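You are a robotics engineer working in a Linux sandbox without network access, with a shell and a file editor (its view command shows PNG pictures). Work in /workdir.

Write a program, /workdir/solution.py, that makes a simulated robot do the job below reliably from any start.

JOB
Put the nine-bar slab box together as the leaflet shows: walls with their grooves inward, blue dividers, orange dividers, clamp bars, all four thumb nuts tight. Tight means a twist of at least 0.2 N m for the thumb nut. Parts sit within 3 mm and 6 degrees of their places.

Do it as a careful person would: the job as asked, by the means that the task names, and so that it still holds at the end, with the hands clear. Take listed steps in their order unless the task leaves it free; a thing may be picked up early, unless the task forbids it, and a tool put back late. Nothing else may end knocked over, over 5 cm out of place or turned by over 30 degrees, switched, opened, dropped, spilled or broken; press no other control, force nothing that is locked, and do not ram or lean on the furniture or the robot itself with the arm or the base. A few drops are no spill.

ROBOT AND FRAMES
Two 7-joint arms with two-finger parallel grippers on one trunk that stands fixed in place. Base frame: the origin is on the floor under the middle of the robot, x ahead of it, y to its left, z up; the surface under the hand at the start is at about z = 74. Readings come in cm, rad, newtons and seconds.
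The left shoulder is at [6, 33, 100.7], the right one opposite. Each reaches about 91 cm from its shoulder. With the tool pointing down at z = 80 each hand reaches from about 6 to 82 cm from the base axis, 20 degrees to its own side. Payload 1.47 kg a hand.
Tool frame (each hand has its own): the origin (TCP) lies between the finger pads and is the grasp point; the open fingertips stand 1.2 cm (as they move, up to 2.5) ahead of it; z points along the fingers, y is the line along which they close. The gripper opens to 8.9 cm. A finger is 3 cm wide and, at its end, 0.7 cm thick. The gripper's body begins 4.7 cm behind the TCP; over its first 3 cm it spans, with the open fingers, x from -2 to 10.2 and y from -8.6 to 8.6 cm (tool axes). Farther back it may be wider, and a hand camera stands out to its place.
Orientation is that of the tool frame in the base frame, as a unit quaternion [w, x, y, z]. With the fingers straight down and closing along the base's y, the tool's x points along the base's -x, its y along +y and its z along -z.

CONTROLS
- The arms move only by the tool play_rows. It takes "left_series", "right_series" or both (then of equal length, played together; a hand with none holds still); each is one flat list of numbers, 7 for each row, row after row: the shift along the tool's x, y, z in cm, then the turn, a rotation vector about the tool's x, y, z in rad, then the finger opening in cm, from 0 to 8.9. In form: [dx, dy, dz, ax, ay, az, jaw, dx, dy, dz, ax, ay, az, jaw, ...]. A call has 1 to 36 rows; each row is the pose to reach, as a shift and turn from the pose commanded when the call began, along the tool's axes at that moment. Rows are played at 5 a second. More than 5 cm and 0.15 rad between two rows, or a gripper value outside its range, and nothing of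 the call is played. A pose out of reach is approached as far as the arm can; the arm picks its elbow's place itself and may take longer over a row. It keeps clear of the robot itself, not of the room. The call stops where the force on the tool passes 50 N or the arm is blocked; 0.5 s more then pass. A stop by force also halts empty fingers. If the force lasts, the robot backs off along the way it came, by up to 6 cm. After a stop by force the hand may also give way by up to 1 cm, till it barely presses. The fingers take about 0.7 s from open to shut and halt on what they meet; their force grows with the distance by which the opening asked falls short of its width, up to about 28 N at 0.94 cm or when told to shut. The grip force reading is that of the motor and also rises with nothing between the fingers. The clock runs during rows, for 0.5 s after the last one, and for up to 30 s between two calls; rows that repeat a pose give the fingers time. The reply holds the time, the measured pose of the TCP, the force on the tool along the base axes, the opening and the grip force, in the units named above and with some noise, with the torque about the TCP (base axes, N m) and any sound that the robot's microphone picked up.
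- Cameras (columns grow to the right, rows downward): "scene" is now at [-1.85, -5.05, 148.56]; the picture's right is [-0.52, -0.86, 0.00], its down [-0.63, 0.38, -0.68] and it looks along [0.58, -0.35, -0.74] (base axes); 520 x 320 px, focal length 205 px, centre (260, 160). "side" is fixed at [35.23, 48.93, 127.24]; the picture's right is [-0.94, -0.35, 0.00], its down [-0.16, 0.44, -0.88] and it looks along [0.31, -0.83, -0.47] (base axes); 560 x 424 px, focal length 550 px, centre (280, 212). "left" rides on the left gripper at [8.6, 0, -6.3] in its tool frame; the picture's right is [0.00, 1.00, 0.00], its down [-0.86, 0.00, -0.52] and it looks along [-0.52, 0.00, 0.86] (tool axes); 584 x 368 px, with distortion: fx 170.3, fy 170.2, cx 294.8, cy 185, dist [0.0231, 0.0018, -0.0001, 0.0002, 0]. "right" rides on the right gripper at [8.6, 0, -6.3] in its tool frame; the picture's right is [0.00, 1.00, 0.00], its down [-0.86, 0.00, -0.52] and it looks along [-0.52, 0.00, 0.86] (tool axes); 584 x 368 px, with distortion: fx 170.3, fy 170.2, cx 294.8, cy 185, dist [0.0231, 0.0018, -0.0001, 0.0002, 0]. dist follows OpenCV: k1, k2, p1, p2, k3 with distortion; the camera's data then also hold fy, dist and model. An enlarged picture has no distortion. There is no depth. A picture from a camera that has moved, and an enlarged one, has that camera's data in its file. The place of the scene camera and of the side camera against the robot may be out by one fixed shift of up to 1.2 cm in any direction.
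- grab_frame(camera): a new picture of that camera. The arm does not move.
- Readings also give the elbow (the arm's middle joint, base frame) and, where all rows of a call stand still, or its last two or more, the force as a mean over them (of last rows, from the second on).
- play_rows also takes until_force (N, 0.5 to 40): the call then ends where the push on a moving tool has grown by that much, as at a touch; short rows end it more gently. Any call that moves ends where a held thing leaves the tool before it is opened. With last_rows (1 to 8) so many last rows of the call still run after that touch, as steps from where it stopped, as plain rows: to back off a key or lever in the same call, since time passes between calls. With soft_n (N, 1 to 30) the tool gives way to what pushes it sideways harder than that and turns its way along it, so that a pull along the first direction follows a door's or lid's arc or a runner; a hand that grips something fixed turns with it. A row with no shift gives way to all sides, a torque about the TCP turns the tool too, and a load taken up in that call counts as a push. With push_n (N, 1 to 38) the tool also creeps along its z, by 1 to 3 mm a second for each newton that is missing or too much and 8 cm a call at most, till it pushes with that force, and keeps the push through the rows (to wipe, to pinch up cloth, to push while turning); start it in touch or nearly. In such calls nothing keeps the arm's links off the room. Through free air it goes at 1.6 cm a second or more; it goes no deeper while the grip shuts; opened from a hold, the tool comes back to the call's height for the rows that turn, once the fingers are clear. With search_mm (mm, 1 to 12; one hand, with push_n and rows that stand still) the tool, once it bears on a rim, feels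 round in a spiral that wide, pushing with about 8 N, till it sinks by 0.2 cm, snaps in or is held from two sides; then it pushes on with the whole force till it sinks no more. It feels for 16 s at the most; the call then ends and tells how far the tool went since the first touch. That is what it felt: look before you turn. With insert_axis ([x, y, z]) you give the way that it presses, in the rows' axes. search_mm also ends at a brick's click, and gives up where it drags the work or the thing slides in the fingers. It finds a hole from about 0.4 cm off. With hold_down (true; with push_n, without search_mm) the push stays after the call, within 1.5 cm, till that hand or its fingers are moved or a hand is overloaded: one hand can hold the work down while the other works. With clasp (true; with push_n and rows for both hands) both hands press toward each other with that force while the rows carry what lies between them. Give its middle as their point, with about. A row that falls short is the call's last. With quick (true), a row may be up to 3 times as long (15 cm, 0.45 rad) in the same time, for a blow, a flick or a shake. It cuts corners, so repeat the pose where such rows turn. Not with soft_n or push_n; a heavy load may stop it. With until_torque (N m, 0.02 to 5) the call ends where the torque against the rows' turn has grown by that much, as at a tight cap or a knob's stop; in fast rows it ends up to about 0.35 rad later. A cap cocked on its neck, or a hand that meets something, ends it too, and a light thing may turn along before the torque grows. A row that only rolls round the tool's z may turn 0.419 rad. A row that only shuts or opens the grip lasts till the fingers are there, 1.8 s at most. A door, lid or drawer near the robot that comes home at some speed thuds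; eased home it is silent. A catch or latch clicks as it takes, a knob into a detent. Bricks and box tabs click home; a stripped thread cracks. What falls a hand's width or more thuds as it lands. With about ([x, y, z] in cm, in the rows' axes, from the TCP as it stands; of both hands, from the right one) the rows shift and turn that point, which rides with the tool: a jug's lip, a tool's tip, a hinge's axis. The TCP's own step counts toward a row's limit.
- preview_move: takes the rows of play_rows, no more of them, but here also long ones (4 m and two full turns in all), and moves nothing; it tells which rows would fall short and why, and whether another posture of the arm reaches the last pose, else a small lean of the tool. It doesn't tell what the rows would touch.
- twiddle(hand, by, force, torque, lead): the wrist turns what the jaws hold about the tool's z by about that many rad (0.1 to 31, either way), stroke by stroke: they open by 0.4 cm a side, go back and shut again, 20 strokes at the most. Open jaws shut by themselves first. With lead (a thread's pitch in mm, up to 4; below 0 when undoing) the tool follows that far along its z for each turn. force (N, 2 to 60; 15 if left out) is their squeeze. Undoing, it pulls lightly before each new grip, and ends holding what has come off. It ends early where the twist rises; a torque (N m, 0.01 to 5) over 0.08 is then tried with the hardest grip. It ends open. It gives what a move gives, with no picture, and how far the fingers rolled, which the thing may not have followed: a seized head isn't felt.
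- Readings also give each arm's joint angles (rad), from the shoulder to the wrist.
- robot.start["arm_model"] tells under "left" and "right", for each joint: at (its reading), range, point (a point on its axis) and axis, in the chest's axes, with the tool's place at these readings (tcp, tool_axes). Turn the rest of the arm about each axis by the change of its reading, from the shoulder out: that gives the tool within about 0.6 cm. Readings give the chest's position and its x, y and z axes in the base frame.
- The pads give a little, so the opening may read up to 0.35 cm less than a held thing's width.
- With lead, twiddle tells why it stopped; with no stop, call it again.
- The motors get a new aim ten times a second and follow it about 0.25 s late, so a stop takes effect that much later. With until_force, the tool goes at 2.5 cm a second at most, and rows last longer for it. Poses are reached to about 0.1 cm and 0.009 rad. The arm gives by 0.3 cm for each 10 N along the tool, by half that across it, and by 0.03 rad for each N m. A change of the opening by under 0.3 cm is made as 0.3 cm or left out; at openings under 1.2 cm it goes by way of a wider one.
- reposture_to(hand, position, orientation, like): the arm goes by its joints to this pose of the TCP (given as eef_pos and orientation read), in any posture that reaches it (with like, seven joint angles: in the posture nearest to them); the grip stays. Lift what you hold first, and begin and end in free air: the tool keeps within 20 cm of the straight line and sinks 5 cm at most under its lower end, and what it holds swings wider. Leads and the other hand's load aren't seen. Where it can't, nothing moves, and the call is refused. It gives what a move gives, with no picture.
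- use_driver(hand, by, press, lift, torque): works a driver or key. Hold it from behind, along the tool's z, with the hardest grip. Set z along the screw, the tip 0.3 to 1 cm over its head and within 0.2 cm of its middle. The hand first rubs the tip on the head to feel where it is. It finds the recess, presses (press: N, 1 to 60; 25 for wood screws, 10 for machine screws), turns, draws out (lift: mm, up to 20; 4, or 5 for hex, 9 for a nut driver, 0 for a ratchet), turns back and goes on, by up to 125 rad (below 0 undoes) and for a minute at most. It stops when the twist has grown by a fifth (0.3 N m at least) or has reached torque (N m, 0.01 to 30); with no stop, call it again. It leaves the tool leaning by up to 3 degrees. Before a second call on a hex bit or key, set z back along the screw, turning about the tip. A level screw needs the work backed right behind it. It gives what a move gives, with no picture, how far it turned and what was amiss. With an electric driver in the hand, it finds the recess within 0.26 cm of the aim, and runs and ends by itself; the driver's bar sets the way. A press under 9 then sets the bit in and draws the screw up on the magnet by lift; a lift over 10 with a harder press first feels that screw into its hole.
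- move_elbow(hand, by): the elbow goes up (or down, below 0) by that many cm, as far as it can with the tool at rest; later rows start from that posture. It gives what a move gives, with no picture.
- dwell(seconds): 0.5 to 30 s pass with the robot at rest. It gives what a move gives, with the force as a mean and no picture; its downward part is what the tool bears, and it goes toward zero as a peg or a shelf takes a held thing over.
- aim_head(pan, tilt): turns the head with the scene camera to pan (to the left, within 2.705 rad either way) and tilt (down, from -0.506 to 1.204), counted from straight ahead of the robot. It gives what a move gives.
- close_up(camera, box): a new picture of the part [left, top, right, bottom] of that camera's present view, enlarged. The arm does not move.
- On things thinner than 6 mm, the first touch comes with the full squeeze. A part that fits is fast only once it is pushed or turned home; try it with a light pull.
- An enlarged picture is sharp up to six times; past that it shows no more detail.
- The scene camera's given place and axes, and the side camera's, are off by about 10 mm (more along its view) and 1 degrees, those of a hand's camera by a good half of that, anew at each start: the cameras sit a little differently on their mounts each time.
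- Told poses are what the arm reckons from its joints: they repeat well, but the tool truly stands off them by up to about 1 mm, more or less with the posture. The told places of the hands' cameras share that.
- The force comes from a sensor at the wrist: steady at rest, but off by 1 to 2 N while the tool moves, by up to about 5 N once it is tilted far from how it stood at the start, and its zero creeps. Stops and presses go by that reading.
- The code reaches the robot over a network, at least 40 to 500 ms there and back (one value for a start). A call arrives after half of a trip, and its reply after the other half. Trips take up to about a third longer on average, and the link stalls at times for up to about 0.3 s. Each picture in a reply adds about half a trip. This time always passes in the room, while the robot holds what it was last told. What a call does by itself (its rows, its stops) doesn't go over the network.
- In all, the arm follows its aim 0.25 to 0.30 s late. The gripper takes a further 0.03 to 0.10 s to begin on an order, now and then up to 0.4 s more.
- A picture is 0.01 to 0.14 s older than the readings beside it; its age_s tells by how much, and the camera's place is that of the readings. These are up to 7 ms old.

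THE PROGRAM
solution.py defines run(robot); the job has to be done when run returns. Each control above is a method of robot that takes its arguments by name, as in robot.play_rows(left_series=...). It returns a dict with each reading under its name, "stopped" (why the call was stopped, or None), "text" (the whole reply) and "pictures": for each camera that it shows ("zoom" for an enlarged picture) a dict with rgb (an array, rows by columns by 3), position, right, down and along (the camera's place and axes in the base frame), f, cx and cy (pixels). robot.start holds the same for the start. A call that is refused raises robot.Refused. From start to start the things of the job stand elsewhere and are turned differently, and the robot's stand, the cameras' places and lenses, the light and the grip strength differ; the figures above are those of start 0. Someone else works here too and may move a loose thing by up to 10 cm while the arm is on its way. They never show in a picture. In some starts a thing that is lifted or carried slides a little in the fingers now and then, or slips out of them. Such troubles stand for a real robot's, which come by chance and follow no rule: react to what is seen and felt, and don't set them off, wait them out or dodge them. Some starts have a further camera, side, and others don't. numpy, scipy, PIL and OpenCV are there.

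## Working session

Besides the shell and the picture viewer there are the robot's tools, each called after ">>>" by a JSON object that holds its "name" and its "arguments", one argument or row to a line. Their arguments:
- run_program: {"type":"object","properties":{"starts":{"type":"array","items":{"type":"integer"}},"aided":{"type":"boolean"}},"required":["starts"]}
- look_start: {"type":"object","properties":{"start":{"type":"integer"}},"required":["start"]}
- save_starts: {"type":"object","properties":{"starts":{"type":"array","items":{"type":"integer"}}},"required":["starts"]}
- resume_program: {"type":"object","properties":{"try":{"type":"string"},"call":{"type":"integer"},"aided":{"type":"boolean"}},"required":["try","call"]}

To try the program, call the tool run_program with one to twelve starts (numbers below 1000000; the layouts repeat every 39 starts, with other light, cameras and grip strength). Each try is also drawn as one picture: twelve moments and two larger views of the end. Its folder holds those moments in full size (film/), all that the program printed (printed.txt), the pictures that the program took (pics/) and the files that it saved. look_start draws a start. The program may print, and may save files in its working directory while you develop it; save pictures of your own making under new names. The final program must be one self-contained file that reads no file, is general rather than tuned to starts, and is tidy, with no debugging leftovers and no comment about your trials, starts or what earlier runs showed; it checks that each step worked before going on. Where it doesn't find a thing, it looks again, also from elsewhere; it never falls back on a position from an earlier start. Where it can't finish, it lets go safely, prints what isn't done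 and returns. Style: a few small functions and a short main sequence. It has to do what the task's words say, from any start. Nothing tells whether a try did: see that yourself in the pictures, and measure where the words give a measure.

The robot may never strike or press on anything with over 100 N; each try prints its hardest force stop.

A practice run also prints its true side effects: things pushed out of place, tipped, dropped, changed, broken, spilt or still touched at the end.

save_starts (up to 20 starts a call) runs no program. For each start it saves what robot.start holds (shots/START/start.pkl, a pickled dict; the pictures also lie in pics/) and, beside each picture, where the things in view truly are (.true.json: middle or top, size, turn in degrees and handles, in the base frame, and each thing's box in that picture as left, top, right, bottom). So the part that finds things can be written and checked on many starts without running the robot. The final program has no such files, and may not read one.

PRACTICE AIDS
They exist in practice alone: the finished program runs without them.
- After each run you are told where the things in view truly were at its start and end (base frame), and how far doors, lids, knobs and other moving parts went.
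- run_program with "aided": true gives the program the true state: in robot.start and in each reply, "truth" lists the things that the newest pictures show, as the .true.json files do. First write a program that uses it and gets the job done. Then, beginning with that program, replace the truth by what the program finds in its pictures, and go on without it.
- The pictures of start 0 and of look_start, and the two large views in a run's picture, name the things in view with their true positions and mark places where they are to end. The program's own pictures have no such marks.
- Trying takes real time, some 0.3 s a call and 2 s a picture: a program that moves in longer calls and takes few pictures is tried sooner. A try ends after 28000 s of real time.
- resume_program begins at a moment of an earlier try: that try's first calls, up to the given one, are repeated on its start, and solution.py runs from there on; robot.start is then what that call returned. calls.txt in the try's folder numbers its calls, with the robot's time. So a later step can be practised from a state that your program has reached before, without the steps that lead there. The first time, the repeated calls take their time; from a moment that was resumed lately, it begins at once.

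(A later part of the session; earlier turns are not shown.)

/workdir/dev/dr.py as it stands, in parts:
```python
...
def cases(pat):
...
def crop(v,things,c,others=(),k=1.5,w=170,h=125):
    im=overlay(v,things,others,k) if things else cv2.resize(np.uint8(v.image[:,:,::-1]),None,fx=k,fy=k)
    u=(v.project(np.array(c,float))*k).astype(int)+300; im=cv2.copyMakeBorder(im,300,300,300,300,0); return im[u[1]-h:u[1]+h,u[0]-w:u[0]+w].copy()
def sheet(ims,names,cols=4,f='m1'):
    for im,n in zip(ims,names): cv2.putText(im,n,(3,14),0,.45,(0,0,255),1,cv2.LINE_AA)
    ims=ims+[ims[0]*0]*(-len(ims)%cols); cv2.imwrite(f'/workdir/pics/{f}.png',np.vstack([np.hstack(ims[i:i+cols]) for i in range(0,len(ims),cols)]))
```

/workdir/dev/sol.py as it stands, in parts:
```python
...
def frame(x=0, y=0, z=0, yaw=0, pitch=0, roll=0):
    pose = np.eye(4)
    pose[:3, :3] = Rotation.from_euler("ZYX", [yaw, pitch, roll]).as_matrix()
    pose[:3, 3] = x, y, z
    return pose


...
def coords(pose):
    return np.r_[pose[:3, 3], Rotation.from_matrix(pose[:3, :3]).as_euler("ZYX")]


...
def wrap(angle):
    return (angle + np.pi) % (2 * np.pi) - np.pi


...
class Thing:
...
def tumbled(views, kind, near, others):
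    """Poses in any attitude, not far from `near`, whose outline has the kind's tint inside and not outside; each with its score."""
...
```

```bash
cd /workdir && for f in dev/stub.py dev/runner.py dev/lg dev/ed.py dev/d.py dev/dr.py dev/t10.py dev/drops1.py dev/t7.py; do echo "=== $f"; cat $f; done
```

```text
=== dev/stub.py
import sys; sys.path.insert(0,'/workdir/dev')
from runner import run
=== dev/runner.py
"""dev only: runs sol.run with logging"""
import sol, spy, traceback, time, pickle, numpy as np
from sol import *
def c4(p): c=coords(p); c[3:]=np.degrees(c[3:]); return c
def dump(job,f,**more):
    pickle.dump(dict({k:[(t.kind.name,t.pose) for t in getattr(job,k)] for k in('box','loose','racks')},clutter=job.clutter,mount=job.arm.mount,**more),open(f,'wb'))
def let_fall(arm,goal,rng):
    'opens the jaws somewhere on the way to goal'
    ch=inv(arm.aim)@goal; row=np.r_[ch[:3,3],Rotation.from_matrix(ch[:3,:3]).as_rotvec()]
    row*=min(1,rng.uniform(4,26)/norm(row[:3])); n=int(max(norm(row[:3])/4,norm(row[3:])/0.14))+1
    jaws=[0]*n; jaws[-2:]=[arm.gap+1.2]*len(jaws[-2:]); held,arm.held=arm.held,None
    arm.call('play_rows',right_series=[float(v) for r,j in zip(np.linspace(0,row,n+1)[1:],jaws) for v in (*r,j)]); arm.aim=arm.pose
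    arm.grip(0); arm.held=held; arm.call('dwell',seconds=0.5)
def hook(robot):
    robot=spy.Spy(robot); say=robot.say
    def truth(t):
        c=[x for x in robot.truth if x['name'].endswith(t.kind.name)]
        if not c: return ''
        x=min(c,key=lambda x:norm(np.array(x['centre'][:2])-t.pose[:2,3])); return f"true {x['centre']} {x['yaw']} {x['tilt']} err {t.pose[:3,3]-x['centre']}"
    fit0,find0=sol.fit,sol.find; quiet=[0]
    def fit(views,things,slack,others=()):
        p=things[0].pose; q=fit0(views,things,slack,others)
        if not quiet[0]: say(f'  #fit {things[0].kind.name} n={len(things)} v={len(views)} q={q:.2f} at {c4(things[0].pose)[:4]} moved {c4(inv(p)@things[0].pose)}',truth(things[0]))
        return q
    def find(views,group,*a):
        quiet[0]=1; t=time.time(); r=find0(views,group,*a); quiet[0]=0; say(f'  #find {group[0].kind.name} n={len(group)} {r} at {c4(group[0].pose)[:4]} {time.time()-t:.1f}s'); return r
    sol.fit,sol.find=fit,find
    def show(a): return f'{a.kind.name}@{c4(a.pose)[:4].round(1)}' if isinstance(a,Thing) else a.name if isinstance(a,Kind) else a.hand if isinstance(a,Arm) else str(c4(a)) if np.shape(a)==(4,4) else '%.2f'%a if isinstance(a,float) else str(a)
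    def wrapm(cls,name,begin=True):
        f=getattr(cls,name,None)
        def g(self,*a,**k):
            if begin: say(f'#{name}',*map(show,a))
            if name=='add': dump(self,f'state{robot.n}.pkl')
            try: r=f(self,*a,**k)
            except Exception as e: say(f'#{name} raised {e!r}'); raise
            if r is not None: say(f'  #{name} ->',show(r),*([] if begin else map(show,a)))
            return r
        if f: setattr(cls,name,g)
    for n in ('add','attempt','set_aside','slide_box','tighten','make_room','grasp','press_home','start_nut','box_stayed'): wrapm(Job,n)
    wrapm(Arm,'lower',False); wrapm(Arm,'ease_in')
    return robot
def run(robot):
    robot=hook(robot)
    try: sol.run(robot)
    except Exception: robot.say(traceback.format_exc()); print(traceback.format_exc()[-120:])
KINDS={k.name:k for k in (RACK,BASE,LONG,SHORT,BLUE,ORANGE,BAR,NUT)}
def resume(robot,d,n):
    """Job as it stood at the add() that began after call n of run d"""
    robot=hook(robot)
    robot.start=pickle.load(open(f'/workdir/runs/{d}/replies.pkl','rb'))[2]
    job=Job(robot); st=pickle.load(open(f'/workdir/runs/{d}/state{n}.pkl','rb'))
    job.box=[Thing(KINDS[k],p) for k,p in st['box']]; job.loose=[Thing(KINDS[k],p) for k,p in st['loose']]; job.racks=[Thing(RACK,p) for k,p in st.get('racks',[])]; job.base=job.box[0]; job.clutter=st['clutter']; job.arm.mount[:]=st['mount']
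    r=robot.dwell(seconds=0.5)
    for a in (job.arm,job.helper): a.reply=r; a.aim=a.pose; a.jaw=0 if a.reading('finger_force')>10 else a.gap
    return robot,job
=== dev/lg
#!/bin/bash
# compact log: lg RUN FROM TO (line numbers)
sed -n "${2:-1},${3:-\$}p" /workdir/runs/$1/log.txt | sed -E 's/ +/ /g; s/\[ /[/g; s/ \]/]/g; s/-?0\. /0 /g; s/-?0\.\]/0]/g; s/ rt=[0-9]+//; s/ t=[0-9.]+//' | cut -c1-${W:-190}
=== dev/ed.py
"""dev: replace top-level defs / methods in sol.py"""
import re
def between(s,a,b,new):
    i=s.index(a); j=s.index(b,i+1); return s[:i]+new+s[j:]
def rep(s,a,b):
    assert s.count(a)==1,(s.count(a),a); return s.replace(a,b)
=== dev/d.py
"""dev: load survey data from a spied run"""
import numpy as np, cv2, spy, mont, time, pickle, os, sol, warnings
from sol import *
warnings.simplefilter('ignore')
np.set_printoptions(precision=2,suppress=True,linewidth=200)
class Fake:
    def __init__(s,start): s.start=start
def load(d,limit=999):
    L=spy.load(d); R=Arm(Fake(L[0][2]),'right'); V=[]
    for n,(name,kw,r) in list(enumerate(L))[1:]:
        if 'right_eef_pos' in r: R.reply=r
        if name in('grab_frame','close_up') and kw['camera']=='right' and len(V)<limit:
            p=dict(list(r['pictures'].values())[0]); p['rgb']=cv2.imread(p['file'])[:,:,::-1]
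            v=View(p,R.pose,R.mount,[(R.pose,gripper_blocks(R.gap))]); v.n=n; v.truth=r.get('truth',[]); v.file=p['file']; V.append(v)
    f=f'/workdir/runs/{d}/mount.npy'
    if os.path.exists(f): R.mount[:]=np.load(f)
    else:
        t=time.time(); m=R.mount.copy(); calibrate(V[:8]); np.save(f,R.mount); c=coords(inv(m)@R.mount); print(d,'calib %.1fs'%(time.time()-t),c[:3],np.degrees(c[3:]))
    return V
KINDS={k.name:k for k in (BASE,LONG,SHORT,BLUE,ORANGE,BAR,NUT)}
def tthing(t):
    n=t['name'].replace('slab box ','')
    if n not in KINDS: return None
    c=list(t['centre'])
    if n=='base': c[2]=74.6
    if 'divider' in n and abs(c[2]-77.05)<.06: c[2]=77.05
    if 'divider' in n and abs(c[2]-77.65)<.06: c[2]=77.65
    return Thing(KINDS[n],frame(*c,np.radians(t['yaw'])))
def tthings(V):
    out=[]
    for v in V:
        for t in filter(None,map(tthing,v.truth)):
            if not any(o.kind is t.kind and norm(o.pose[:3,3]-t.pose[:3,3])<.5 for o in out): out.append(t)
    return out
def err(a,b):
    e=coords(inv(b)@a); e[3:]=np.degrees(e[3:]); return e
def overlay(vw,things,others=(),k=2):
    im=cv2.resize(np.clip(vw.image,0,255).astype(np.uint8)[:,:,::-1],None,fx=k,fy=k,interpolation=cv2.INTER_CUBIC)
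    m=np.concatenate([t.points for t in things]); m=m[vw.sees(m,[*things,*others])]
    for p in (vw.project(m)+.5)*k-.5: cv2.circle(im,tuple(np.round(p*16).astype(int)),12,(0,255,0),-1,cv2.LINE_AA,4)
    return im
=== dev/dr.py
"""dev: dataset of dropped parts: cases(run glob) -> dict(views, known, kind, at, true)"""
from d import *
import glob
KINDS['rack']=RACK
def cases(pat):
    for d in sorted(glob.glob(f'/workdir/runs/{pat}')):
        fs=sorted(glob.glob(d+'/drop*.pkl'),key=lambda f:int(f.split('drop')[-1][:-4]))
        if not fs: continue
        V=load(d.split('/')[-1])
        for f in fs:
            st=pickle.load(open(f,'rb')); st['name']=d.split('/')[-1][-2:]+'_'+str(st['n0'])
            st['views']=[v for v in V if st['n0']<v.n<=st['n1']]; st['kind']=KINDS[st['kind']]; st['V']=V
            for k in('box','loose','racks'): st[k]=[Thing(KINDS[n],p) for n,p in st[k]]
            st['known']=st['box']+st['loose']+st['racks']; yield st
def crop(v,things,c,others=(),k=1.5,w=170,h=125):
    im=overlay(v,things,others,k) if things else cv2.resize(np.uint8(v.image[:,:,::-1]),None,fx=k,fy=k)
    u=(v.project(np.array(c,float))*k).astype(int)+300; im=cv2.copyMakeBorder(im,300,300,300,300,0); return im[u[1]-h:u[1]+h,u[0]-w:u[0]+w].copy()
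def sheet(ims,names,cols=4,f='m1'):
    for im,n in zip(ims,names): cv2.putText(im,n,(3,14),0,.45,(0,0,255),1,cv2.LINE_AA)
    ims=ims+[ims[0]*0]*(-len(ims)%cols); cv2.imwrite(f'/workdir/pics/{f}.png',np.vstack([np.hstack(ims[i:i+cols]) for i in range(0,len(ims),cols)]))
=== dev/t10.py
from dr import *
import sys
def e(p,t): return np.r_[p[:3,3]-t['centre'],np.degrees(wrap(coords(p)[3]-np.radians(t['yaw']))),np.degrees(np.arccos(abs(p[2,2])))-min(t['tilt'],180-t['tilt'])].round(1)
for c in cases('022_*'):
    t=time.time(); R=tumbled(c['views'][:8],c['kind'],c['at'],c['known'])
    good=[norm(p[:3,3]-c['true']['centre'])<1.2 for s,p in R]
    print(c['name'],c['kind'].name[:6],'%.1fs'%(time.time()-t),'%.2f'%R[0][0],e(R[0][1],c['true']),'good',sum(good),'first',good.index(True) if any(good) else None,'bestbad %.2f'%max([s for (s,p),g in zip(R,good) if not g]+[0]))
=== dev/drops1.py
import sys; sys.path.insert(0,'/workdir/dev')
from runner import *
import os
def run(robot):
    seed=int(abs(np.sum(robot.start['pictures']['right']['rgb'],dtype=np.int64)))%100003; rng=np.random.default_rng(seed)
    robot=hook(robot); job=Job(robot); a=job.arm; job.get_ready(); job.take_stock()
    stage,kinds=[(1,(LONG,BLUE,BLUE)),(2,(SHORT,SHORT,ORANGE,ORANGE)),(4,(BLUE,BLUE,BAR,BAR)),(4,(ORANGE,ORANGE,BAR,NUT,NUT))][seed%4]
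    for k,(kind,place) in enumerate(LEAFLET[:stage]):
        job.add(kind,place)
        if k==0 and stage>1 and all(clearance(t.points,frame(-4)@job.base.pose,BASE.blocks)>.5 for t in job.loose): job.slide_box(job.box[1],-4)
    for kind in kinds:
        t=min((t for t in job.loose if t.kind is kind),key=lambda t:job.best_grip(t)[0])
        _,arm,grip=job.best_grip(t)
        if not job.locate([t],coords(grip)[3]): continue
        _,arm,grip=job.best_grip(t)
        try:
            hold=job.grasp(t,arm,grip); a.rise()
            goal=job.tool_for(kind,[p for k,p in LEAFLET if k is kind][-1 if kind is LONG or t.pose[1,3]<-30 else 0],hold)
            let_fall(a,downward(*job.base.pose[:2,3]+rng.normal(size=2)*3,92,coords(goal)[3]),rng)
        except Dropped: pass
        at=a.pose@hold; a.release(); job.loose.remove(t); n0=robot.n
        seen=[]
        for x,y,side in SURVEY:
            a.travel(downward(x,y,TABLE+30,side*QUARTER)); a.look(); seen+=[u for u in robot.truth if u['name']==kind.name]
        u=min(seen,key=lambda u:norm(u['centre'][:2]-at[:2,3])); t.pose=frame(*u['centre'])
        a.look_at(t,QUARTER); a.look_at(t,-QUARTER)
        dump(job,f'drop{n0}.pkl',kind=kind.name,at=at,true=u,n0=n0,n1=robot.n)
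        print(kind.name,u['centre'],u['yaw'],u['tilt'],'from',c4(at)[[0,1,3]].round())
=== dev/t7.py
from d import *
import sys
for d in sys.argv[1:]:
    V=load(d,8); T=tthings(V); t0=time.time(); print(d)
    for k,z,n in ((BASE,74.6,3),(LONG,77.1,5),(SHORT,77.1,5),(BLUE,77.05,4),(ORANGE,77.05,4),(BAR,74.5,4),(NUT,74.6,8)):
        out=[]
        for s,p in candidates(V,k,z,n):
            r=[]
            for f in (0,np.pi)[:1+('wall' in k.name)]:
                t=Thing(k,p@frame(yaw=f)); r.append((fit(V,[t],(.5,.5,0,.03,0,0)),t))
            q,t=max(r,key=lambda x:x[0])
            e=min([err(t.pose,o.pose) for o in T if o.kind is k],key=lambda e:norm(e[:2]))
            out.append('%.2f/%.2f'%(s,q)+(('[%.2f %.2f %.0f%s]'%(e[0],e[1],e[3]*(not k.round),' %.2f'%min(x[0] for x in r) if len(r)>1 else '')) if norm(e[:2])<2 else ''))
        print('  %-8s'%k.name[:6],' '.join(out))
    print(time.time()-t0)
```

```bash
cd /workdir/dev && ls ../runs | tail -30 && python t7.py $(ls ../runs | grep '^020' | head -4) && cat spy.py && nproc && free -g
```

```text
016_start39
017_start39
018_start39
018_start40
018_start60
018_start64
019_start64
020_start41
020_start42
020_start43
020_start44
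020_start45
020_start46
020_start47
020_start48
020_start49
020_start50
020_start51
020_start66
021_start49
022_start46
022_start47
022_start48
022_start49
022_start52
022_start53
022_start54
022_start55
022_start56
022_start57
020_start41 calib 3.0s [-0.12  0.06  0.68] [-0.02  0.29 -0.77]
020_start41
  base     0.55/0.73[-0.01 -0.04 179] 0.46/0.46 0.46/0.52
  long w   0.71/0.84[-0.02 -0.00 -0 0.69] 0.71/0.41 0.60/0.61 0.57/0.55 0.53/0.39
  short    0.78/0.40 0.72/0.69 0.71/0.70 0.69/0.77[-0.08 -0.02 -0 0.65] 0.66/0.67[0.10 0.01 -0 0.66]
  blue d   0.48/0.75[-0.06 0.02 -0] 0.37/0.77[0.07 0.01 -180] 0.29/0.53 0.25/0.33
  orange   0.58/0.77[0.03 -0.04 0] 0.55/0.48 0.48/0.78[0.05 -0.15 -180] 0.39/0.46
  clamp    0.85/0.55 0.85/0.55 0.83/0.93[0.02 0.07 -180] 0.68/0.90[-0.00 0.02 -180]
  thumb    0.91/0.84[-0.00 -0.01 -0] 0.87/0.91[-0.00 -0.04 0] 0.87/0.89[0.02 0.06 0] 0.79/0.90[0.06 0.02 0] 0.53/0.58 0.53/0.83 0.52/0.43 0.51/0.46
17.489758491516113
020_start42 calib 3.1s [-0.28 -0.54  1.3 ] [0.06 0.2  0.03]
020_start42
  base     0.59/0.54[-0.03 0.00 -180] 0.42/0.22 0.39/0.22
  long w   0.77/0.62[0.02 0.00 0 0.55] 0.70/0.66[-0.03 0.03 -0 0.55] 0.65/0.51 0.64/0.49 0.64/0.49
  short    0.79/0.52 0.75/0.54 0.73/0.58[-0.03 0.05 0 0.53] 0.73/0.59[0.61 -0.09 -180 0.57] 0.70/0.55
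  blue d   0.47/0.64[0.00 -0.02 0] 0.39/0.62[-0.01 0.17 -180] 0.22/0.30 0.22/0.31
  orange   0.49/0.62[-0.03 -0.05 -0] 0.49/0.61[-0.01 -0.20 -180] 0.38/0.33 0.29/0.54
  clamp    0.86/0.83[-0.00 -0.02 180] 0.76/0.81[0.00 -0.01 180] 0.62/0.39 0.56/0.37
  thumb    0.84/0.74[0.05 -0.02 0] 0.81/0.60[-0.07 0.44 0] 0.76/0.67[-0.04 0.05 0] 0.73/0.75[-0.01 0.00 0] 0.56/0.48 0.47/0.43 0.47/0.53 0.47/0.28
17.683459520339966
020_start43 calib 3.2s [-0.08 -0.3  -0.28] [0.01 0.37 0.46]
020_start43
  base     0.51/0.64[-0.09 -0.01 180] 0.48/0.25 0.43/0.34[1.86 -0.55 89]
  long w   0.70/0.73[-0.05 0.09 -0 0.63] 0.70/0.69[0.01 -0.05 0 0.57] 0.69/0.49 0.68/0.47 0.68/0.50
  short    0.79/0.62[-0.02 -0.10 0 0.57] 0.73/0.59 0.72/0.67[-0.04 0.04 -0 0.62] 0.70/0.35 0.70/0.37
  blue d   0.43/0.71[-0.10 0.00 -0] 0.40/0.70[-0.07 -0.00 -179] 0.34/0.51 0.28/0.27
  orange   0.53/0.44 0.49/0.67[0.05 -0.20 180] 0.40/0.69[-0.01 0.02 1] 0.31/0.66
  clamp    0.80/0.88[-0.02 -0.06 180] 0.76/0.89[0.01 0.00 -180] 0.61/0.43 0.59/0.10
  thumb    0.82/0.80[0.03 -0.06 0] 0.81/0.83[0.00 0.04 -0] 0.81/0.78[-0.07 -0.00 0] 0.78/0.84[0.00 -0.07 0] 0.55/0.71 0.53/0.34 0.51/0.75 0.50/0.52
17.825804710388184
020_start44 calib 3.1s [ 0.28 -0.31 -0.02] [-0.02 -0.52 -0.01]
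020_start44
  base     0.55/0.73[0.01 -0.04 -180] 0.47/0.44 0.43/0.30
  long w   0.75/0.77[0.10 0.03 -0 0.66] 0.68/0.76[-0.05 0.00 -0 0.67] 0.67/0.56 0.64/0.44 0.60/0.57
  short    0.76/0.68[0.15 -0.02 -0 0.63] 0.75/0.62 0.75/0.65 0.70/0.62 0.70/0.73[-0.05 -0.05 0 0.67]
  blue d   0.46/0.80[-0.06 -0.02 -0] 0.44/0.77[0.09 -0.02 -180] 0.30/0.32 0.26/0.26
  orange   0.55/0.76[0.04 -0.05 -180] 0.51/0.80[0.00 -0.00 0] 0.51/0.48 0.35/0.67
  clamp    0.86/0.93[0.09 0.01 180] 0.76/0.92[0.01 -0.03 -180] 0.74/0.66 0.62/0.50
  thumb    0.87/0.86[-0.05 0.05 -0] 0.87/0.88[0.02 -0.10 0] 0.87/0.91[-0.03 0.03 -0] 0.82/0.76[-0.08 0.07 0] 0.56/0.73 0.55/0.82 0.49/0.62 0.49/0.80
17.02858829498291
"""dev only: wraps the robot, logs every call and keeps the replies for replay"""
import numpy as np, pickle, time, sys, traceback
from scipy.spatial.transform import Rotation
np.set_printoptions(precision=2,suppress=True,linewidth=220)
class Spy:
    def __init__(s,robot):
        s.robot=robot; s.start=robot.start; s.Refused=robot.Refused; s.f=open('log.txt','w'); s.rec=open('replies.pkl','wb'); s.n=0; s.t0=time.time(); s.truth=robot.start.get('truth',[]); s.keep('start',{},robot.start)
    def keep(s,name,kw,r):
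        r=dict(r); r['pictures']={k:{a:b for a,b in p.items() if a!='rgb'} for k,p in r.get('pictures',{}).items()}
        pickle.dump((name,kw,r),s.rec); s.rec.flush()
    def say(s,*a): print(*a,file=s.f,flush=True)
    def __getattr__(s,name):
        def call(**kw):
            try: r=getattr(s.robot,name)(**kw)
            except s.Refused as e: s.say('REFUSED',name,e,{k:v for k,v in kw.items() if 'series' not in k}); s.keep(name,kw,{'refused':str(e)}); raise
            s.n+=1; s.keep(name,kw,r); s.truth=r.get('truth',s.truth); s.say(line(s.n,name,kw,r),'rt=%d'%(time.time()-s.t0)); return r
        return call
def line(n,name,kw,r):
    h='left' if 'left_series' in kw or kw.get('hand')=='left' else 'right'
    if h+'_eef_pos' not in r: return f'{n} {name}'
    a=Rotation.from_quat(r[h+'_orientation'],scalar_first=True).as_euler('ZYX',degrees=True)
    extra=[x[:110] for x in r['text'].split('\n') if not x.startswith(('left_','right_','chest','head','clock','right joints','left joints','stops so','hardest','truth'))]
    return f"{n} {name[:5]} t={r['clock']} p={r[h+'_eef_pos']} a={a[0]:.1f},{-a[1]:.1f},{a[2]%360-180:.1f} F={r[h+'_ft_force']} T={r[h+'_ft_torque']} g={r[h+'_finger_gap']} ".replace(', ',',')+' | '.join(extra)
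def load(d):
    import glob,cv2
    out=[]
    with open(f'/workdir/runs/{d}/replies.pkl','rb') as f:
        while True:
            try: out.append(pickle.load(f))
            except (EOFError,pickle.UnpicklingError): break
    fs=iter(sorted([f for f in glob.glob(f'/workdir/runs/{d}/pics/*.png') if '/000_' not in f],key=lambda f:int(f.split('/')[-1].split('_')[0])))
    for name,kw,r in out[1:]:
        for p in r.get('pictures',{}).values(): p['file']=next(fs)
    return out
2
               total        used        free      shared  buff/cache   available
Mem:               3           0           3           0           0           3
Swap:              0           0           0
```

```bash
cd /workdir && cp dev/sol.py solution.py && cp dev/sol.py dev/sol_023.py
```

```text
(no output)
```

>>> {"name": "run_program", "arguments": {
  "starts": [100,101]
}}

```text
start 100: the program ran to its end; ended at 1570 s after 868 calls; force stops 0; side effects: none; picture: runs/023_start100/film.png
truly, at the start (base frame, cm): slab box base middle [71.2, -29.7, 78.1], turned -89.0 degrees; long wall middle [68.9, -11.7, 77.1], turned 0.0 degrees; long wall middle [68.9, -45.1, 77.1], turned -180.0 degrees; short wall middle [68.9, -7.4, 77.1], turned 0.0 degrees; short wall middle [68.9, -49.4, 77.1], turned -180.0 degrees; blue divider middle [68.9, -3.4, 77.1], turned 0.0 degrees; blue divider middle [68.9, -53.4, 77.1], turned -180.0 degrees; orange divider middle [68.9, 0.1, 77.1], turned 0.0 degrees; orange divider middle [68.9, -56.9, 77.1], turned -180.0 degrees; clamp bar middle [58.7, -26.9, 74.5], turned -91.0 degrees; clamp bar middle [39.6, -24.5, 74.5], turned -50.0 degrees; thumb nut middle [53.2, -54.4, 74.6], turned -78.0 degrees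; thumb nut middle [57.3, 2.4, 74.6], turned 133.0 degrees; thumb nut middle [52.4, -14.1, 74.6], turned -13.0 degrees; thumb nut middle [58.3, -60.8, 74.6], turned 165.0 degrees; green soap strip middle [54.9, 9.8, 74.7], turned 0.0 degrees
truly, at the end (base frame, cm): slab box base middle [70.9, -30.0, 78.1], turned -88.0 degrees; long wall middle [78.7, -29.6, 77.7], turned -88.0 degrees; long wall middle [63.0, -30.2, 77.7], turned 92.0 degrees; short wall middle [70.5, -20.0, 77.7], turned 2.0 degrees; short wall middle [71.3, -39.9, 77.7], turned -178.0 degrees; blue divider middle [73.3, -29.9, 77.7], turned 92.0 degrees; blue divider middle [68.5, -30.0, 77.7], turned -88.0 degrees; orange divider middle [71.0, -33.1, 77.7], turned 2.0 degrees; orange divider middle [70.8, -26.8, 77.7], turned -178.0 degrees; clamp bar middle [79.4, -29.6, 80.7], turned -88.0 degrees; clamp bar middle [62.5, -30.3, 80.7], turned 92.0 degrees; thumb nut middle [61.9, -19.7, 81.8], turned -40.0 degrees; thumb nut middle [79.8, -40.2, 81.8], turned 83.0 degrees; thumb nut middle [62.8, -40.9, 81.8], turned 24.0 degrees; green soap strip middle [54.9, 40.3, 74.7], turned -1.0 degrees; yellow soap strip middle [54.9, 35.9, 74.7], turned 0.0 degrees

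start 101: the program ran to its end; ended at 1290 s after 846 calls; force stops 0; side effects: none; picture: runs/023_start101/film.png
truly, at the start (base frame, cm): slab box base middle [69.8, -29.0, 78.1], turned -82.0 degrees; long wall middle [68.9, -11.7, 77.1], turned 0.0 degrees; long wall middle [68.9, -45.1, 77.1], turned -180.0 degrees; short wall middle [68.9, -7.4, 77.1], turned 0.0 degrees; short wall middle [68.9, -49.4, 77.1], turned -180.0 degrees; blue divider middle [68.9, -3.4, 77.1], turned 0.0 degrees; blue divider middle [68.9, -53.4, 77.1], turned -180.0 degrees; orange divider middle [68.9, 0.1, 77.1], turned 0.0 degrees; orange divider middle [68.9, -56.9, 77.1], turned -180.0 degrees; clamp bar middle [42.6, -13.6, 74.5], turned -72.0 degrees; clamp bar middle [42.2, -39.4, 74.5], turned 5.0 degrees; thumb nut middle [54.8, -16.9, 74.6], turned -72.0 degrees; thumb nut middle [53.1, -8.9, 74.6], turned 54.0 degrees; thumb nut middle [55.2, -46.0, 74.6], turned 77.0 degrees; thumb nut middle [56.3, -65.9, 74.6], turned -153.0 degrees; green soap strip middle [54.9, 9.8, 74.7], turned 0.0 degrees
truly, at the end (base frame, cm): slab box base middle [69.7, -29.2, 78.1], turned -82.0 degrees; long wall middle [77.5, -28.0, 77.7], turned -82.0 degrees; long wall middle [62.0, -30.4, 77.7], turned 98.0 degrees; short wall middle [68.4, -19.4, 77.7], turned 8.0 degrees; short wall middle [71.3, -39.0, 77.7], turned -172.0 degrees; blue divider middle [72.2, -28.8, 77.7], turned -81.0 degrees; blue divider middle [67.4, -29.5, 77.7], turned 98.0 degrees; orange divider middle [70.2, -32.3, 77.7], turned 8.0 degrees; orange divider middle [69.3, -26.1, 77.7], turned -171.0 degrees; clamp bar middle [61.4, -30.5, 80.7], turned 98.0 degrees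; clamp bar middle [78.3, -28.0, 80.7], turned -82.0 degrees; thumb nut middle [76.6, -17.4, 81.8], turned -176.0 degrees; thumb nut middle [59.8, -19.9, 81.8], turned 22.0 degrees; thumb nut middle [62.9, -40.9, 81.8], turned -16.0 degrees; thumb nut middle [79.7, -38.4, 81.8], turned -144.0 degrees; green soap strip middle [54.9, 40.3, 74.7], turned -1.0 degrees
```

View /workdir/runs/023_start100/film.png

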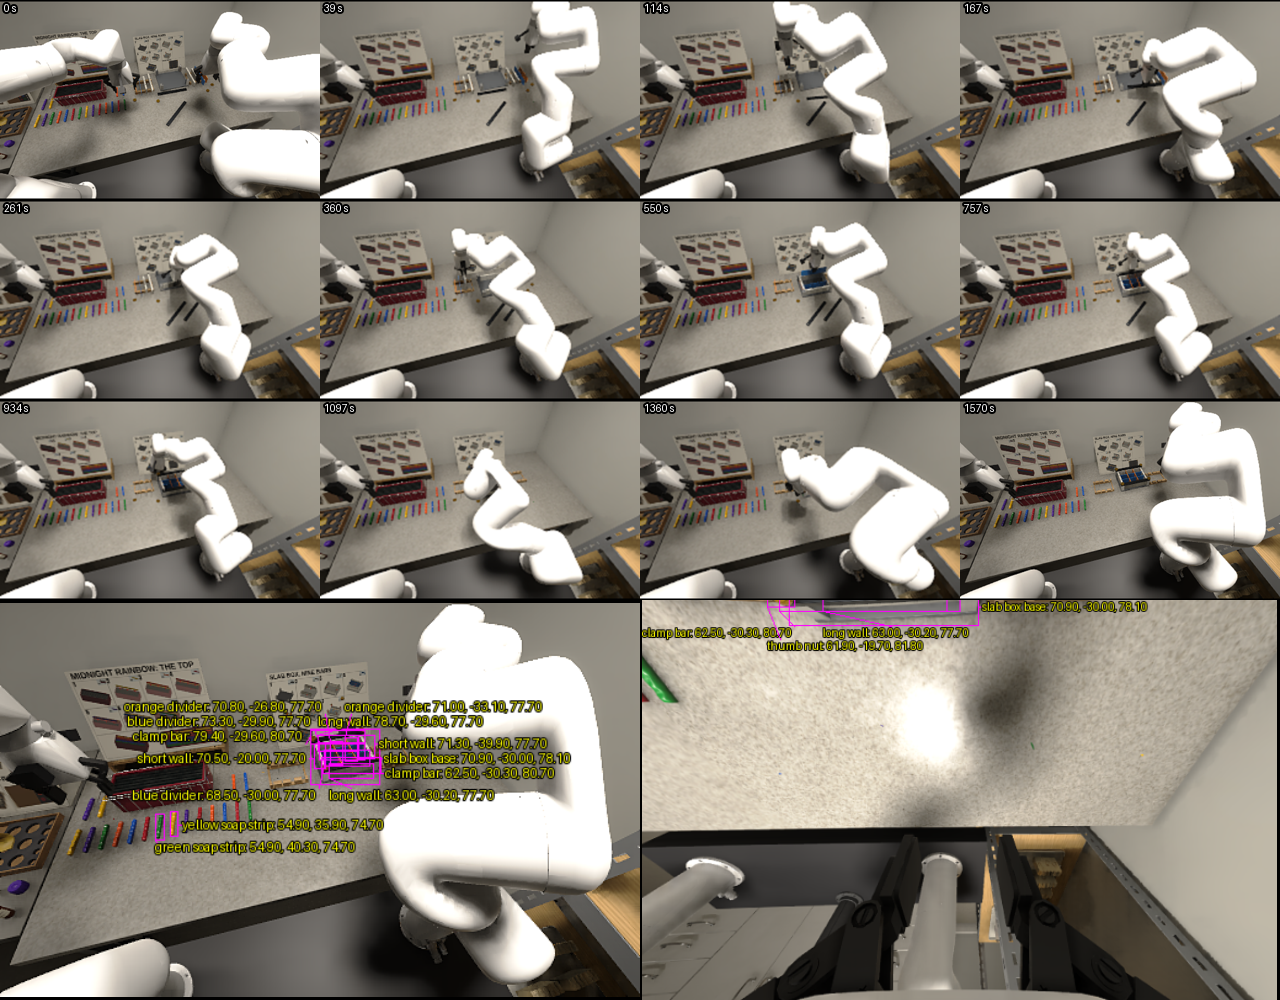

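```bash
cd /workdir && ls runs/023_start100 runs/023_start100/film; cat runs/023_start100/printed.txt; head -5 runs/023_start100/calls.txt | cut -c1-300
```

```text
runs/023_start100:
calls.txt
film
film.png
pics
printed.txt
solution.py

runs/023_start100/film:
00_0s.png
01_39s.png
02_114s.png
03_167s.png
04_261s.png
05_360s.png
06_550s.png
07_757s.png
08_934s.png
09_1097s.png
10_1360s.png
11_1570s.png
1 3.6 s reposture_to
2 5.6 s play_rows
3 7.4 s play_rows
4 12.1 s reposture_to
5 13.4 s dwell
```

```bash
cd /workdir && ls runs/023_start100/pics | tail -6 && python -c "
import cv2,glob
f=sorted(glob.glob('runs/023_start100/pics/*right.png'),key=lambda f:int(f.split('/')[-1].split('_')[0]))[-1]
im=cv2.imread(f); cv2.imwrite('pics/m1.png',cv2.resize(im,None,fx=1.6,fy=1.6,interpolation=cv2.INTER_CUBIC))"
```

```text
909_right.json
909_right.png
920_right.json
920_right.png
923_right.json
923_right.png
```

View /workdir/pics/m1.png

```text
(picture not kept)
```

```bash
cd /workdir/dev && cat > t11.py <<'E'
from dr import *
import sys
def e(p,t): return np.r_[p[:3,3]-t['centre'],np.degrees(wrap(coords(p)[3]-np.radians(t['yaw']))),np.degrees(np.arccos(p[2,2]))-t['tilt']].round(1)
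for c in cases('022_*'):
    t0=time.time(); V=c['views'][:8]; R=tumbled(V,c['kind'],c['at'],c['known']); D=[]
    for s,p in R:
        if all(norm(p[:3,3]-q[:3,3])+2*norm(np.cross(p[:3,2],q[:3,2]))>1 for _,q in D): D.append((s,p))
    out=[]
    for s,p in D[:8]:
        r=[]
        for f in (0,np.pi):
            t=Thing(c['kind'],p@frame(roll=f)); r.append((fit(V,[t],(.5,.3,.3,.03,.03,.2),c['known']),t.pose))
        r.sort(key=lambda x:-x[0]); out.append((s,r[0][0],r[1][0],r[0][1]))
    out.sort(key=lambda o:-o[0]*o[1])
    print(c['name'],c['kind'].name[:6],'%.0fs'%(time.time()-t0),len(D),c['true']['centre'],c['true']['tilt'],e(out[0][3],c['true']),' '.join('%.2f/%.2f/%.2f%s'%(*o[:3],'*'*int(norm(o[3][:3,3]-c['true']['centre'])<.6)) for o in out[:5]),flush=True)
E
python t11.py
```

```text
46_189 short  3s 17 [66.6, -35.0, 78.3] 90 [-0.1  0.2 -0.2  0.2 -3.3] 0.47/0.69/0.52* 0.42/0.67/0.53 0.47/0.60/0.48 0.29/0.44/0.37 0.31/0.41/0.34
46_242 short  3s 9 [71.4, -9.4, 77.0] 90 [-0.1  0.2 -0.1 -0.4 -0.7] 0.60/0.78/0.75* 0.49/0.77/0.70* 0.45/0.77/0.66* 0.39/0.64/0.61 0.41/0.62/0.59
46_296 orange 3s 6 [66.4, -40.9, 75.8] 46 [-0.1  0.2 -0.   0.6  3.6] 0.48/0.66/0.55* 0.43/0.64/0.44* 0.40/0.66/0.54* 0.39/0.63/0.42* 0.37/0.50/0.48
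46_349 orange 3s 23 [67.6, 5.0, 74.1] 90 [-0.2 -0.   0.1 -0.1 -0.7] 0.41/0.56/0.48* 0.38/0.46/0.44* 0.29/0.37/0.33 0.29/0.32/0.28 0.27/0.35/0.34
47_83 long w 3s 10 [68.8, -38.3, 75.8] 90 [ 0.  -0.1  0.1 -0.1  1. ] 0.62/0.77/0.55* 0.57/0.77/0.52* 0.50/0.76/0.55* 0.43/0.77/0.54* 0.44/0.73/0.48*
47_136 blue d 2s 4 [72.7, -21.6, 76.0] 107 [ 0.1 -0.1  0.   0.2 -2.5] 0.54/0.70/0.56* 0.50/0.70/0.56* 0.36/0.49/0.45 0.35/0.47/0.42
47_189 blue d 2s 3 [73.4, -37.5, 76.2] 99 [-0.  -0.  -0.1  0.4 -2.8] 0.55/0.74/0.62* 0.40/0.49/0.49 0.33/0.49/0.48
49_154 short  3s 12 [67.3, -52.6, 78.9] 22 [ 0.1 -0.1 -0.1  0.1  0.7] 0.57/0.71/0.59* 0.41/0.56/0.52* 0.35/0.52/0.43 0.35/0.46/0.44 0.36/0.43/0.39
49_205 short  3s 30 [68.7, -7.4, 77.1] 0 [ 0.  -0.2 -0.  -0.2  1.4] 0.33/0.67/0.63* 0.42/0.51/0.46 0.32/0.60/0.42 0.32/0.59/0.43 0.35/0.48/0.45
49_259 orange 2s 2 [72.3, -46.7, 76.5] 90 [ 0.1 -0.1  0.1 -0.1 -1. ] 0.54/0.73/0.60* 0.39/0.53/0.52
49_310 orange 3s 20 [69.0, 0.1, 77.1] 0 [ 0.1 -0.2 -0.1 -0.3  1.5] 0.26/0.72/0.69* 0.23/0.70/0.68* 0.27/0.51/0.47 0.24/0.51/0.47 0.26/0.40/0.29
54_83 long w 3s 37 [68.1, -20.4, 77.7] 0 [ -1.7  -0.5   1.2   0.2 106.9] 0.33/0.72/0.61 0.35/0.62/0.46 0.34/0.64/0.47 0.36/0.59/0.45 0.37/0.57/0.42
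54_136 blue d 3s 7 [67.3, -41.8, 76.2] 107 [ 0.   0.   0.1 -0.  -2. ] 0.58/0.83/0.69* 0.50/0.84/0.68* 0.33/0.62/0.56 0.31/0.62/0.56 0.36/0.52/0.50
54_189 blue d 3s 8 [75.3, -20.1, 76.1] 90 [-0.1  0.   0.2 -0.3  2.5] 0.51/0.82/0.67* 0.48/0.82/0.63* 0.46/0.71/0.60* 0.37/0.78/0.65* 0.42/0.65/0.53
57_82 long w 3s 23 [72.8, -21.0, 77.7] 0 [-0.   0.1 -0.1  0.5  0. ] 0.49/0.83/0.73* 0.46/0.83/0.71* 0.40/0.68/0.61* 0.38/0.57/0.55 0.36/0.52/0.41
57_135 blue d 4s 12 [71.0, -39.3, 77.6] 7 [ 0.1 -0.  -0.2 -0.1  1.1] 0.39/0.70/0.59* 0.38/0.70/0.58* 0.32/0.44/0.42 0.30/0.46/0.42 0.31/0.44/0.43
57_188 blue d 3s 22 [69.4, -5.8, 78.9] 0 [-0.1  0.  -0.   0.6  1.3] 0.32/0.79/0.77* 0.28/0.78/0.77* 0.27/0.74/0.60* 0.27/0.58/0.57 0.27/0.50/0.48
```

```bash
cd /workdir/dev && cat > t11.py <<'E'
from dr import *
import sys
def e(p,t): return np.r_[p[:3,3]-t['centre'],np.degrees(wrap(coords(p)[3]-np.radians(t['yaw']))),np.degrees(np.arccos(p[2,2]))-t['tilt']].round(1)
ims=[];names=[]
for c in cases('022_*'):
    t0=time.time(); V=c['views'][:8]; D=tumbled(V,c['kind'],c['at'],c['known'])
    out=[]
    for s,p in D[:30]:
        r=[]
        for f in (0,np.pi):
            t=Thing(c['kind'],p@frame(roll=f)); r.append((fit(V,[t],(.5,.3,.3,.03,.03,.2),c['known']),t.pose))
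        r.sort(key=lambda x:-x[0]); out.append((s,r[0][0],r[1][0],r[0][1]))
    out.sort(key=lambda o:-(o[0]+.3)*(o[1]-.3))
    p=out[0][3]; r=[]
    for f in (0,np.pi):
        t=Thing(c['kind'],p@frame(roll=f)); r.append((fit(c['views'][8:],[t],(.3,.2,.2,.02,.02,.08),c['known']),t))
    bad=[o for o in out if norm(o[3][:3,3]-c['true']['centre'])>.6]
    print(c['name'],c['kind'].name[:6],'%.0fs'%(time.time()-t0),c['true']['tilt'],e(out[0][3],c['true']),'%.2f/%.2f/%.2f'%out[0][:3],'bad %.2f/%.2f'%bad[0][:2] if bad else '','close %.2f %.2f'%(r[0][0],r[1][0]),e(r[0][1].pose,c['true']),flush=True)
    ims.append(crop(c['views'][9],[r[0][1]],c['true']['centre'],c['known'],k=1,w=160,h=125)); names.append(c['name'])
sheet(ims,names)
E
python t11.py
```

```text
46_189 short  10s 90 [-0.1  0.2 -0.2  0.2 -3.3] 0.47/0.69/0.52 bad 0.47/0.66 close 0.80 0.51 [-0.2  0.2 -0.1 -0.  -0.5]
46_242 short  10s 90 [-0.1  0.1 -0.1 -0.2 -1.5] 0.59/0.78/0.76 bad 0.43/0.67 close 0.74 0.72 [-0.1  0.2 -0.  -0.3 -1.8]
46_296 orange 10s 46 [-0.   0.2 -0.1  0.7  4.2] 0.48/0.67/0.55  close 0.72 0.56 [-0.1  0.2 -0.1  0.7  2.5]
46_349 orange 9s 90 [-0.2  0.   0.  -0.1  0. ] 0.40/0.57/0.48 bad 0.33/0.41 close 0.60 0.48 [-0.2  0.1  0.2 -0.1 -2.4]
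47_83 long w 11s 90 [-0.  -0.1  0.1 -0.1  0.9] 0.62/0.78/0.51  close 0.88 0.59 [ 0.  -0.1  0.   0.2 -1.5]
47_136 blue d 13s 107 [ 0.1 -0.1  0.   0.3 -2.5] 0.54/0.71/0.57  close 0.72 0.55 [ 0.1 -0.   0.2  0.3 -0.8]
47_189 blue d 12s 99 [-0.  -0.1 -0.1  0.4 -2.9] 0.55/0.75/0.62  close 0.75 0.59 [ 0.   0.   0.   0.2 -3.9]
49_154 short  10s 22 [ 0.1 -0.1 -0.1  0.1  0.7] 0.57/0.71/0.59 bad 0.53/0.61 close 0.71 0.52 [ 0.  -0.1 -0.2  0.   1.1]
49_205 short  9s 0 [ 0.  -0.2 -0.  -0.2  1.4] 0.33/0.67/0.63 bad 0.32/0.60 close 0.67 0.63 [ 0.  -0.1 -0.2 -0.1  0.6]
49_259 orange 11s 90 [ 0.  -0.1  0.2 -0.2 -0.7] 0.54/0.73/0.61  close 0.76 0.57 [ 0.1 -0.1  0.2 -0.3 -0.3]
49_310 orange 8s 0 [ 0.1 -0.2 -0.1 -0.3  1.5] 0.26/0.72/0.69 bad 0.27/0.51 close 0.61 0.61 [ 0.1 -0.1 -0.4 -0.2  3.4]
54_83 long w 9s 0 [0.  0.1 0.1 0.1 1.7] 0.30/0.79/0.73 bad 0.33/0.72 close 0.78 0.71 [-0.   0.   0.   0.1  0.6]
54_136 blue d 12s 107 [ 0.   0.   0.1 -0.1 -1.9] 0.57/0.84/0.69  close 0.83 0.67 [-0.   0.   0.  -0.1 -2.9]
54_189 blue d 12s 90 [-0.1  0.   0.2 -0.3  2.5] 0.51/0.82/0.67  close 0.84 0.68 [-0.1 -0.   0.2 -0.3  2. ]
57_82 long w 10s 0 [-0.   0.1 -0.1  0.5  0. ] 0.49/0.83/0.73 bad 0.38/0.57 close 0.82 0.68 [-0.   0.1 -0.2  0.4  0.3]
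57_135 blue d 12s 7 [ 0.1 -0.  -0.2 -0.4  0.3] 0.39/0.70/0.59 bad 0.33/0.61 close 0.79 0.67 [ 0.   0.  -0.   0.2  1. ]
57_188 blue d 11s 0 [-0.1  0.  -0.   0.6  1.3] 0.32/0.79/0.77 bad 0.27/0.61 close 0.74 0.66 [ 0.   0.  -0.2  0.6  1. ]
```

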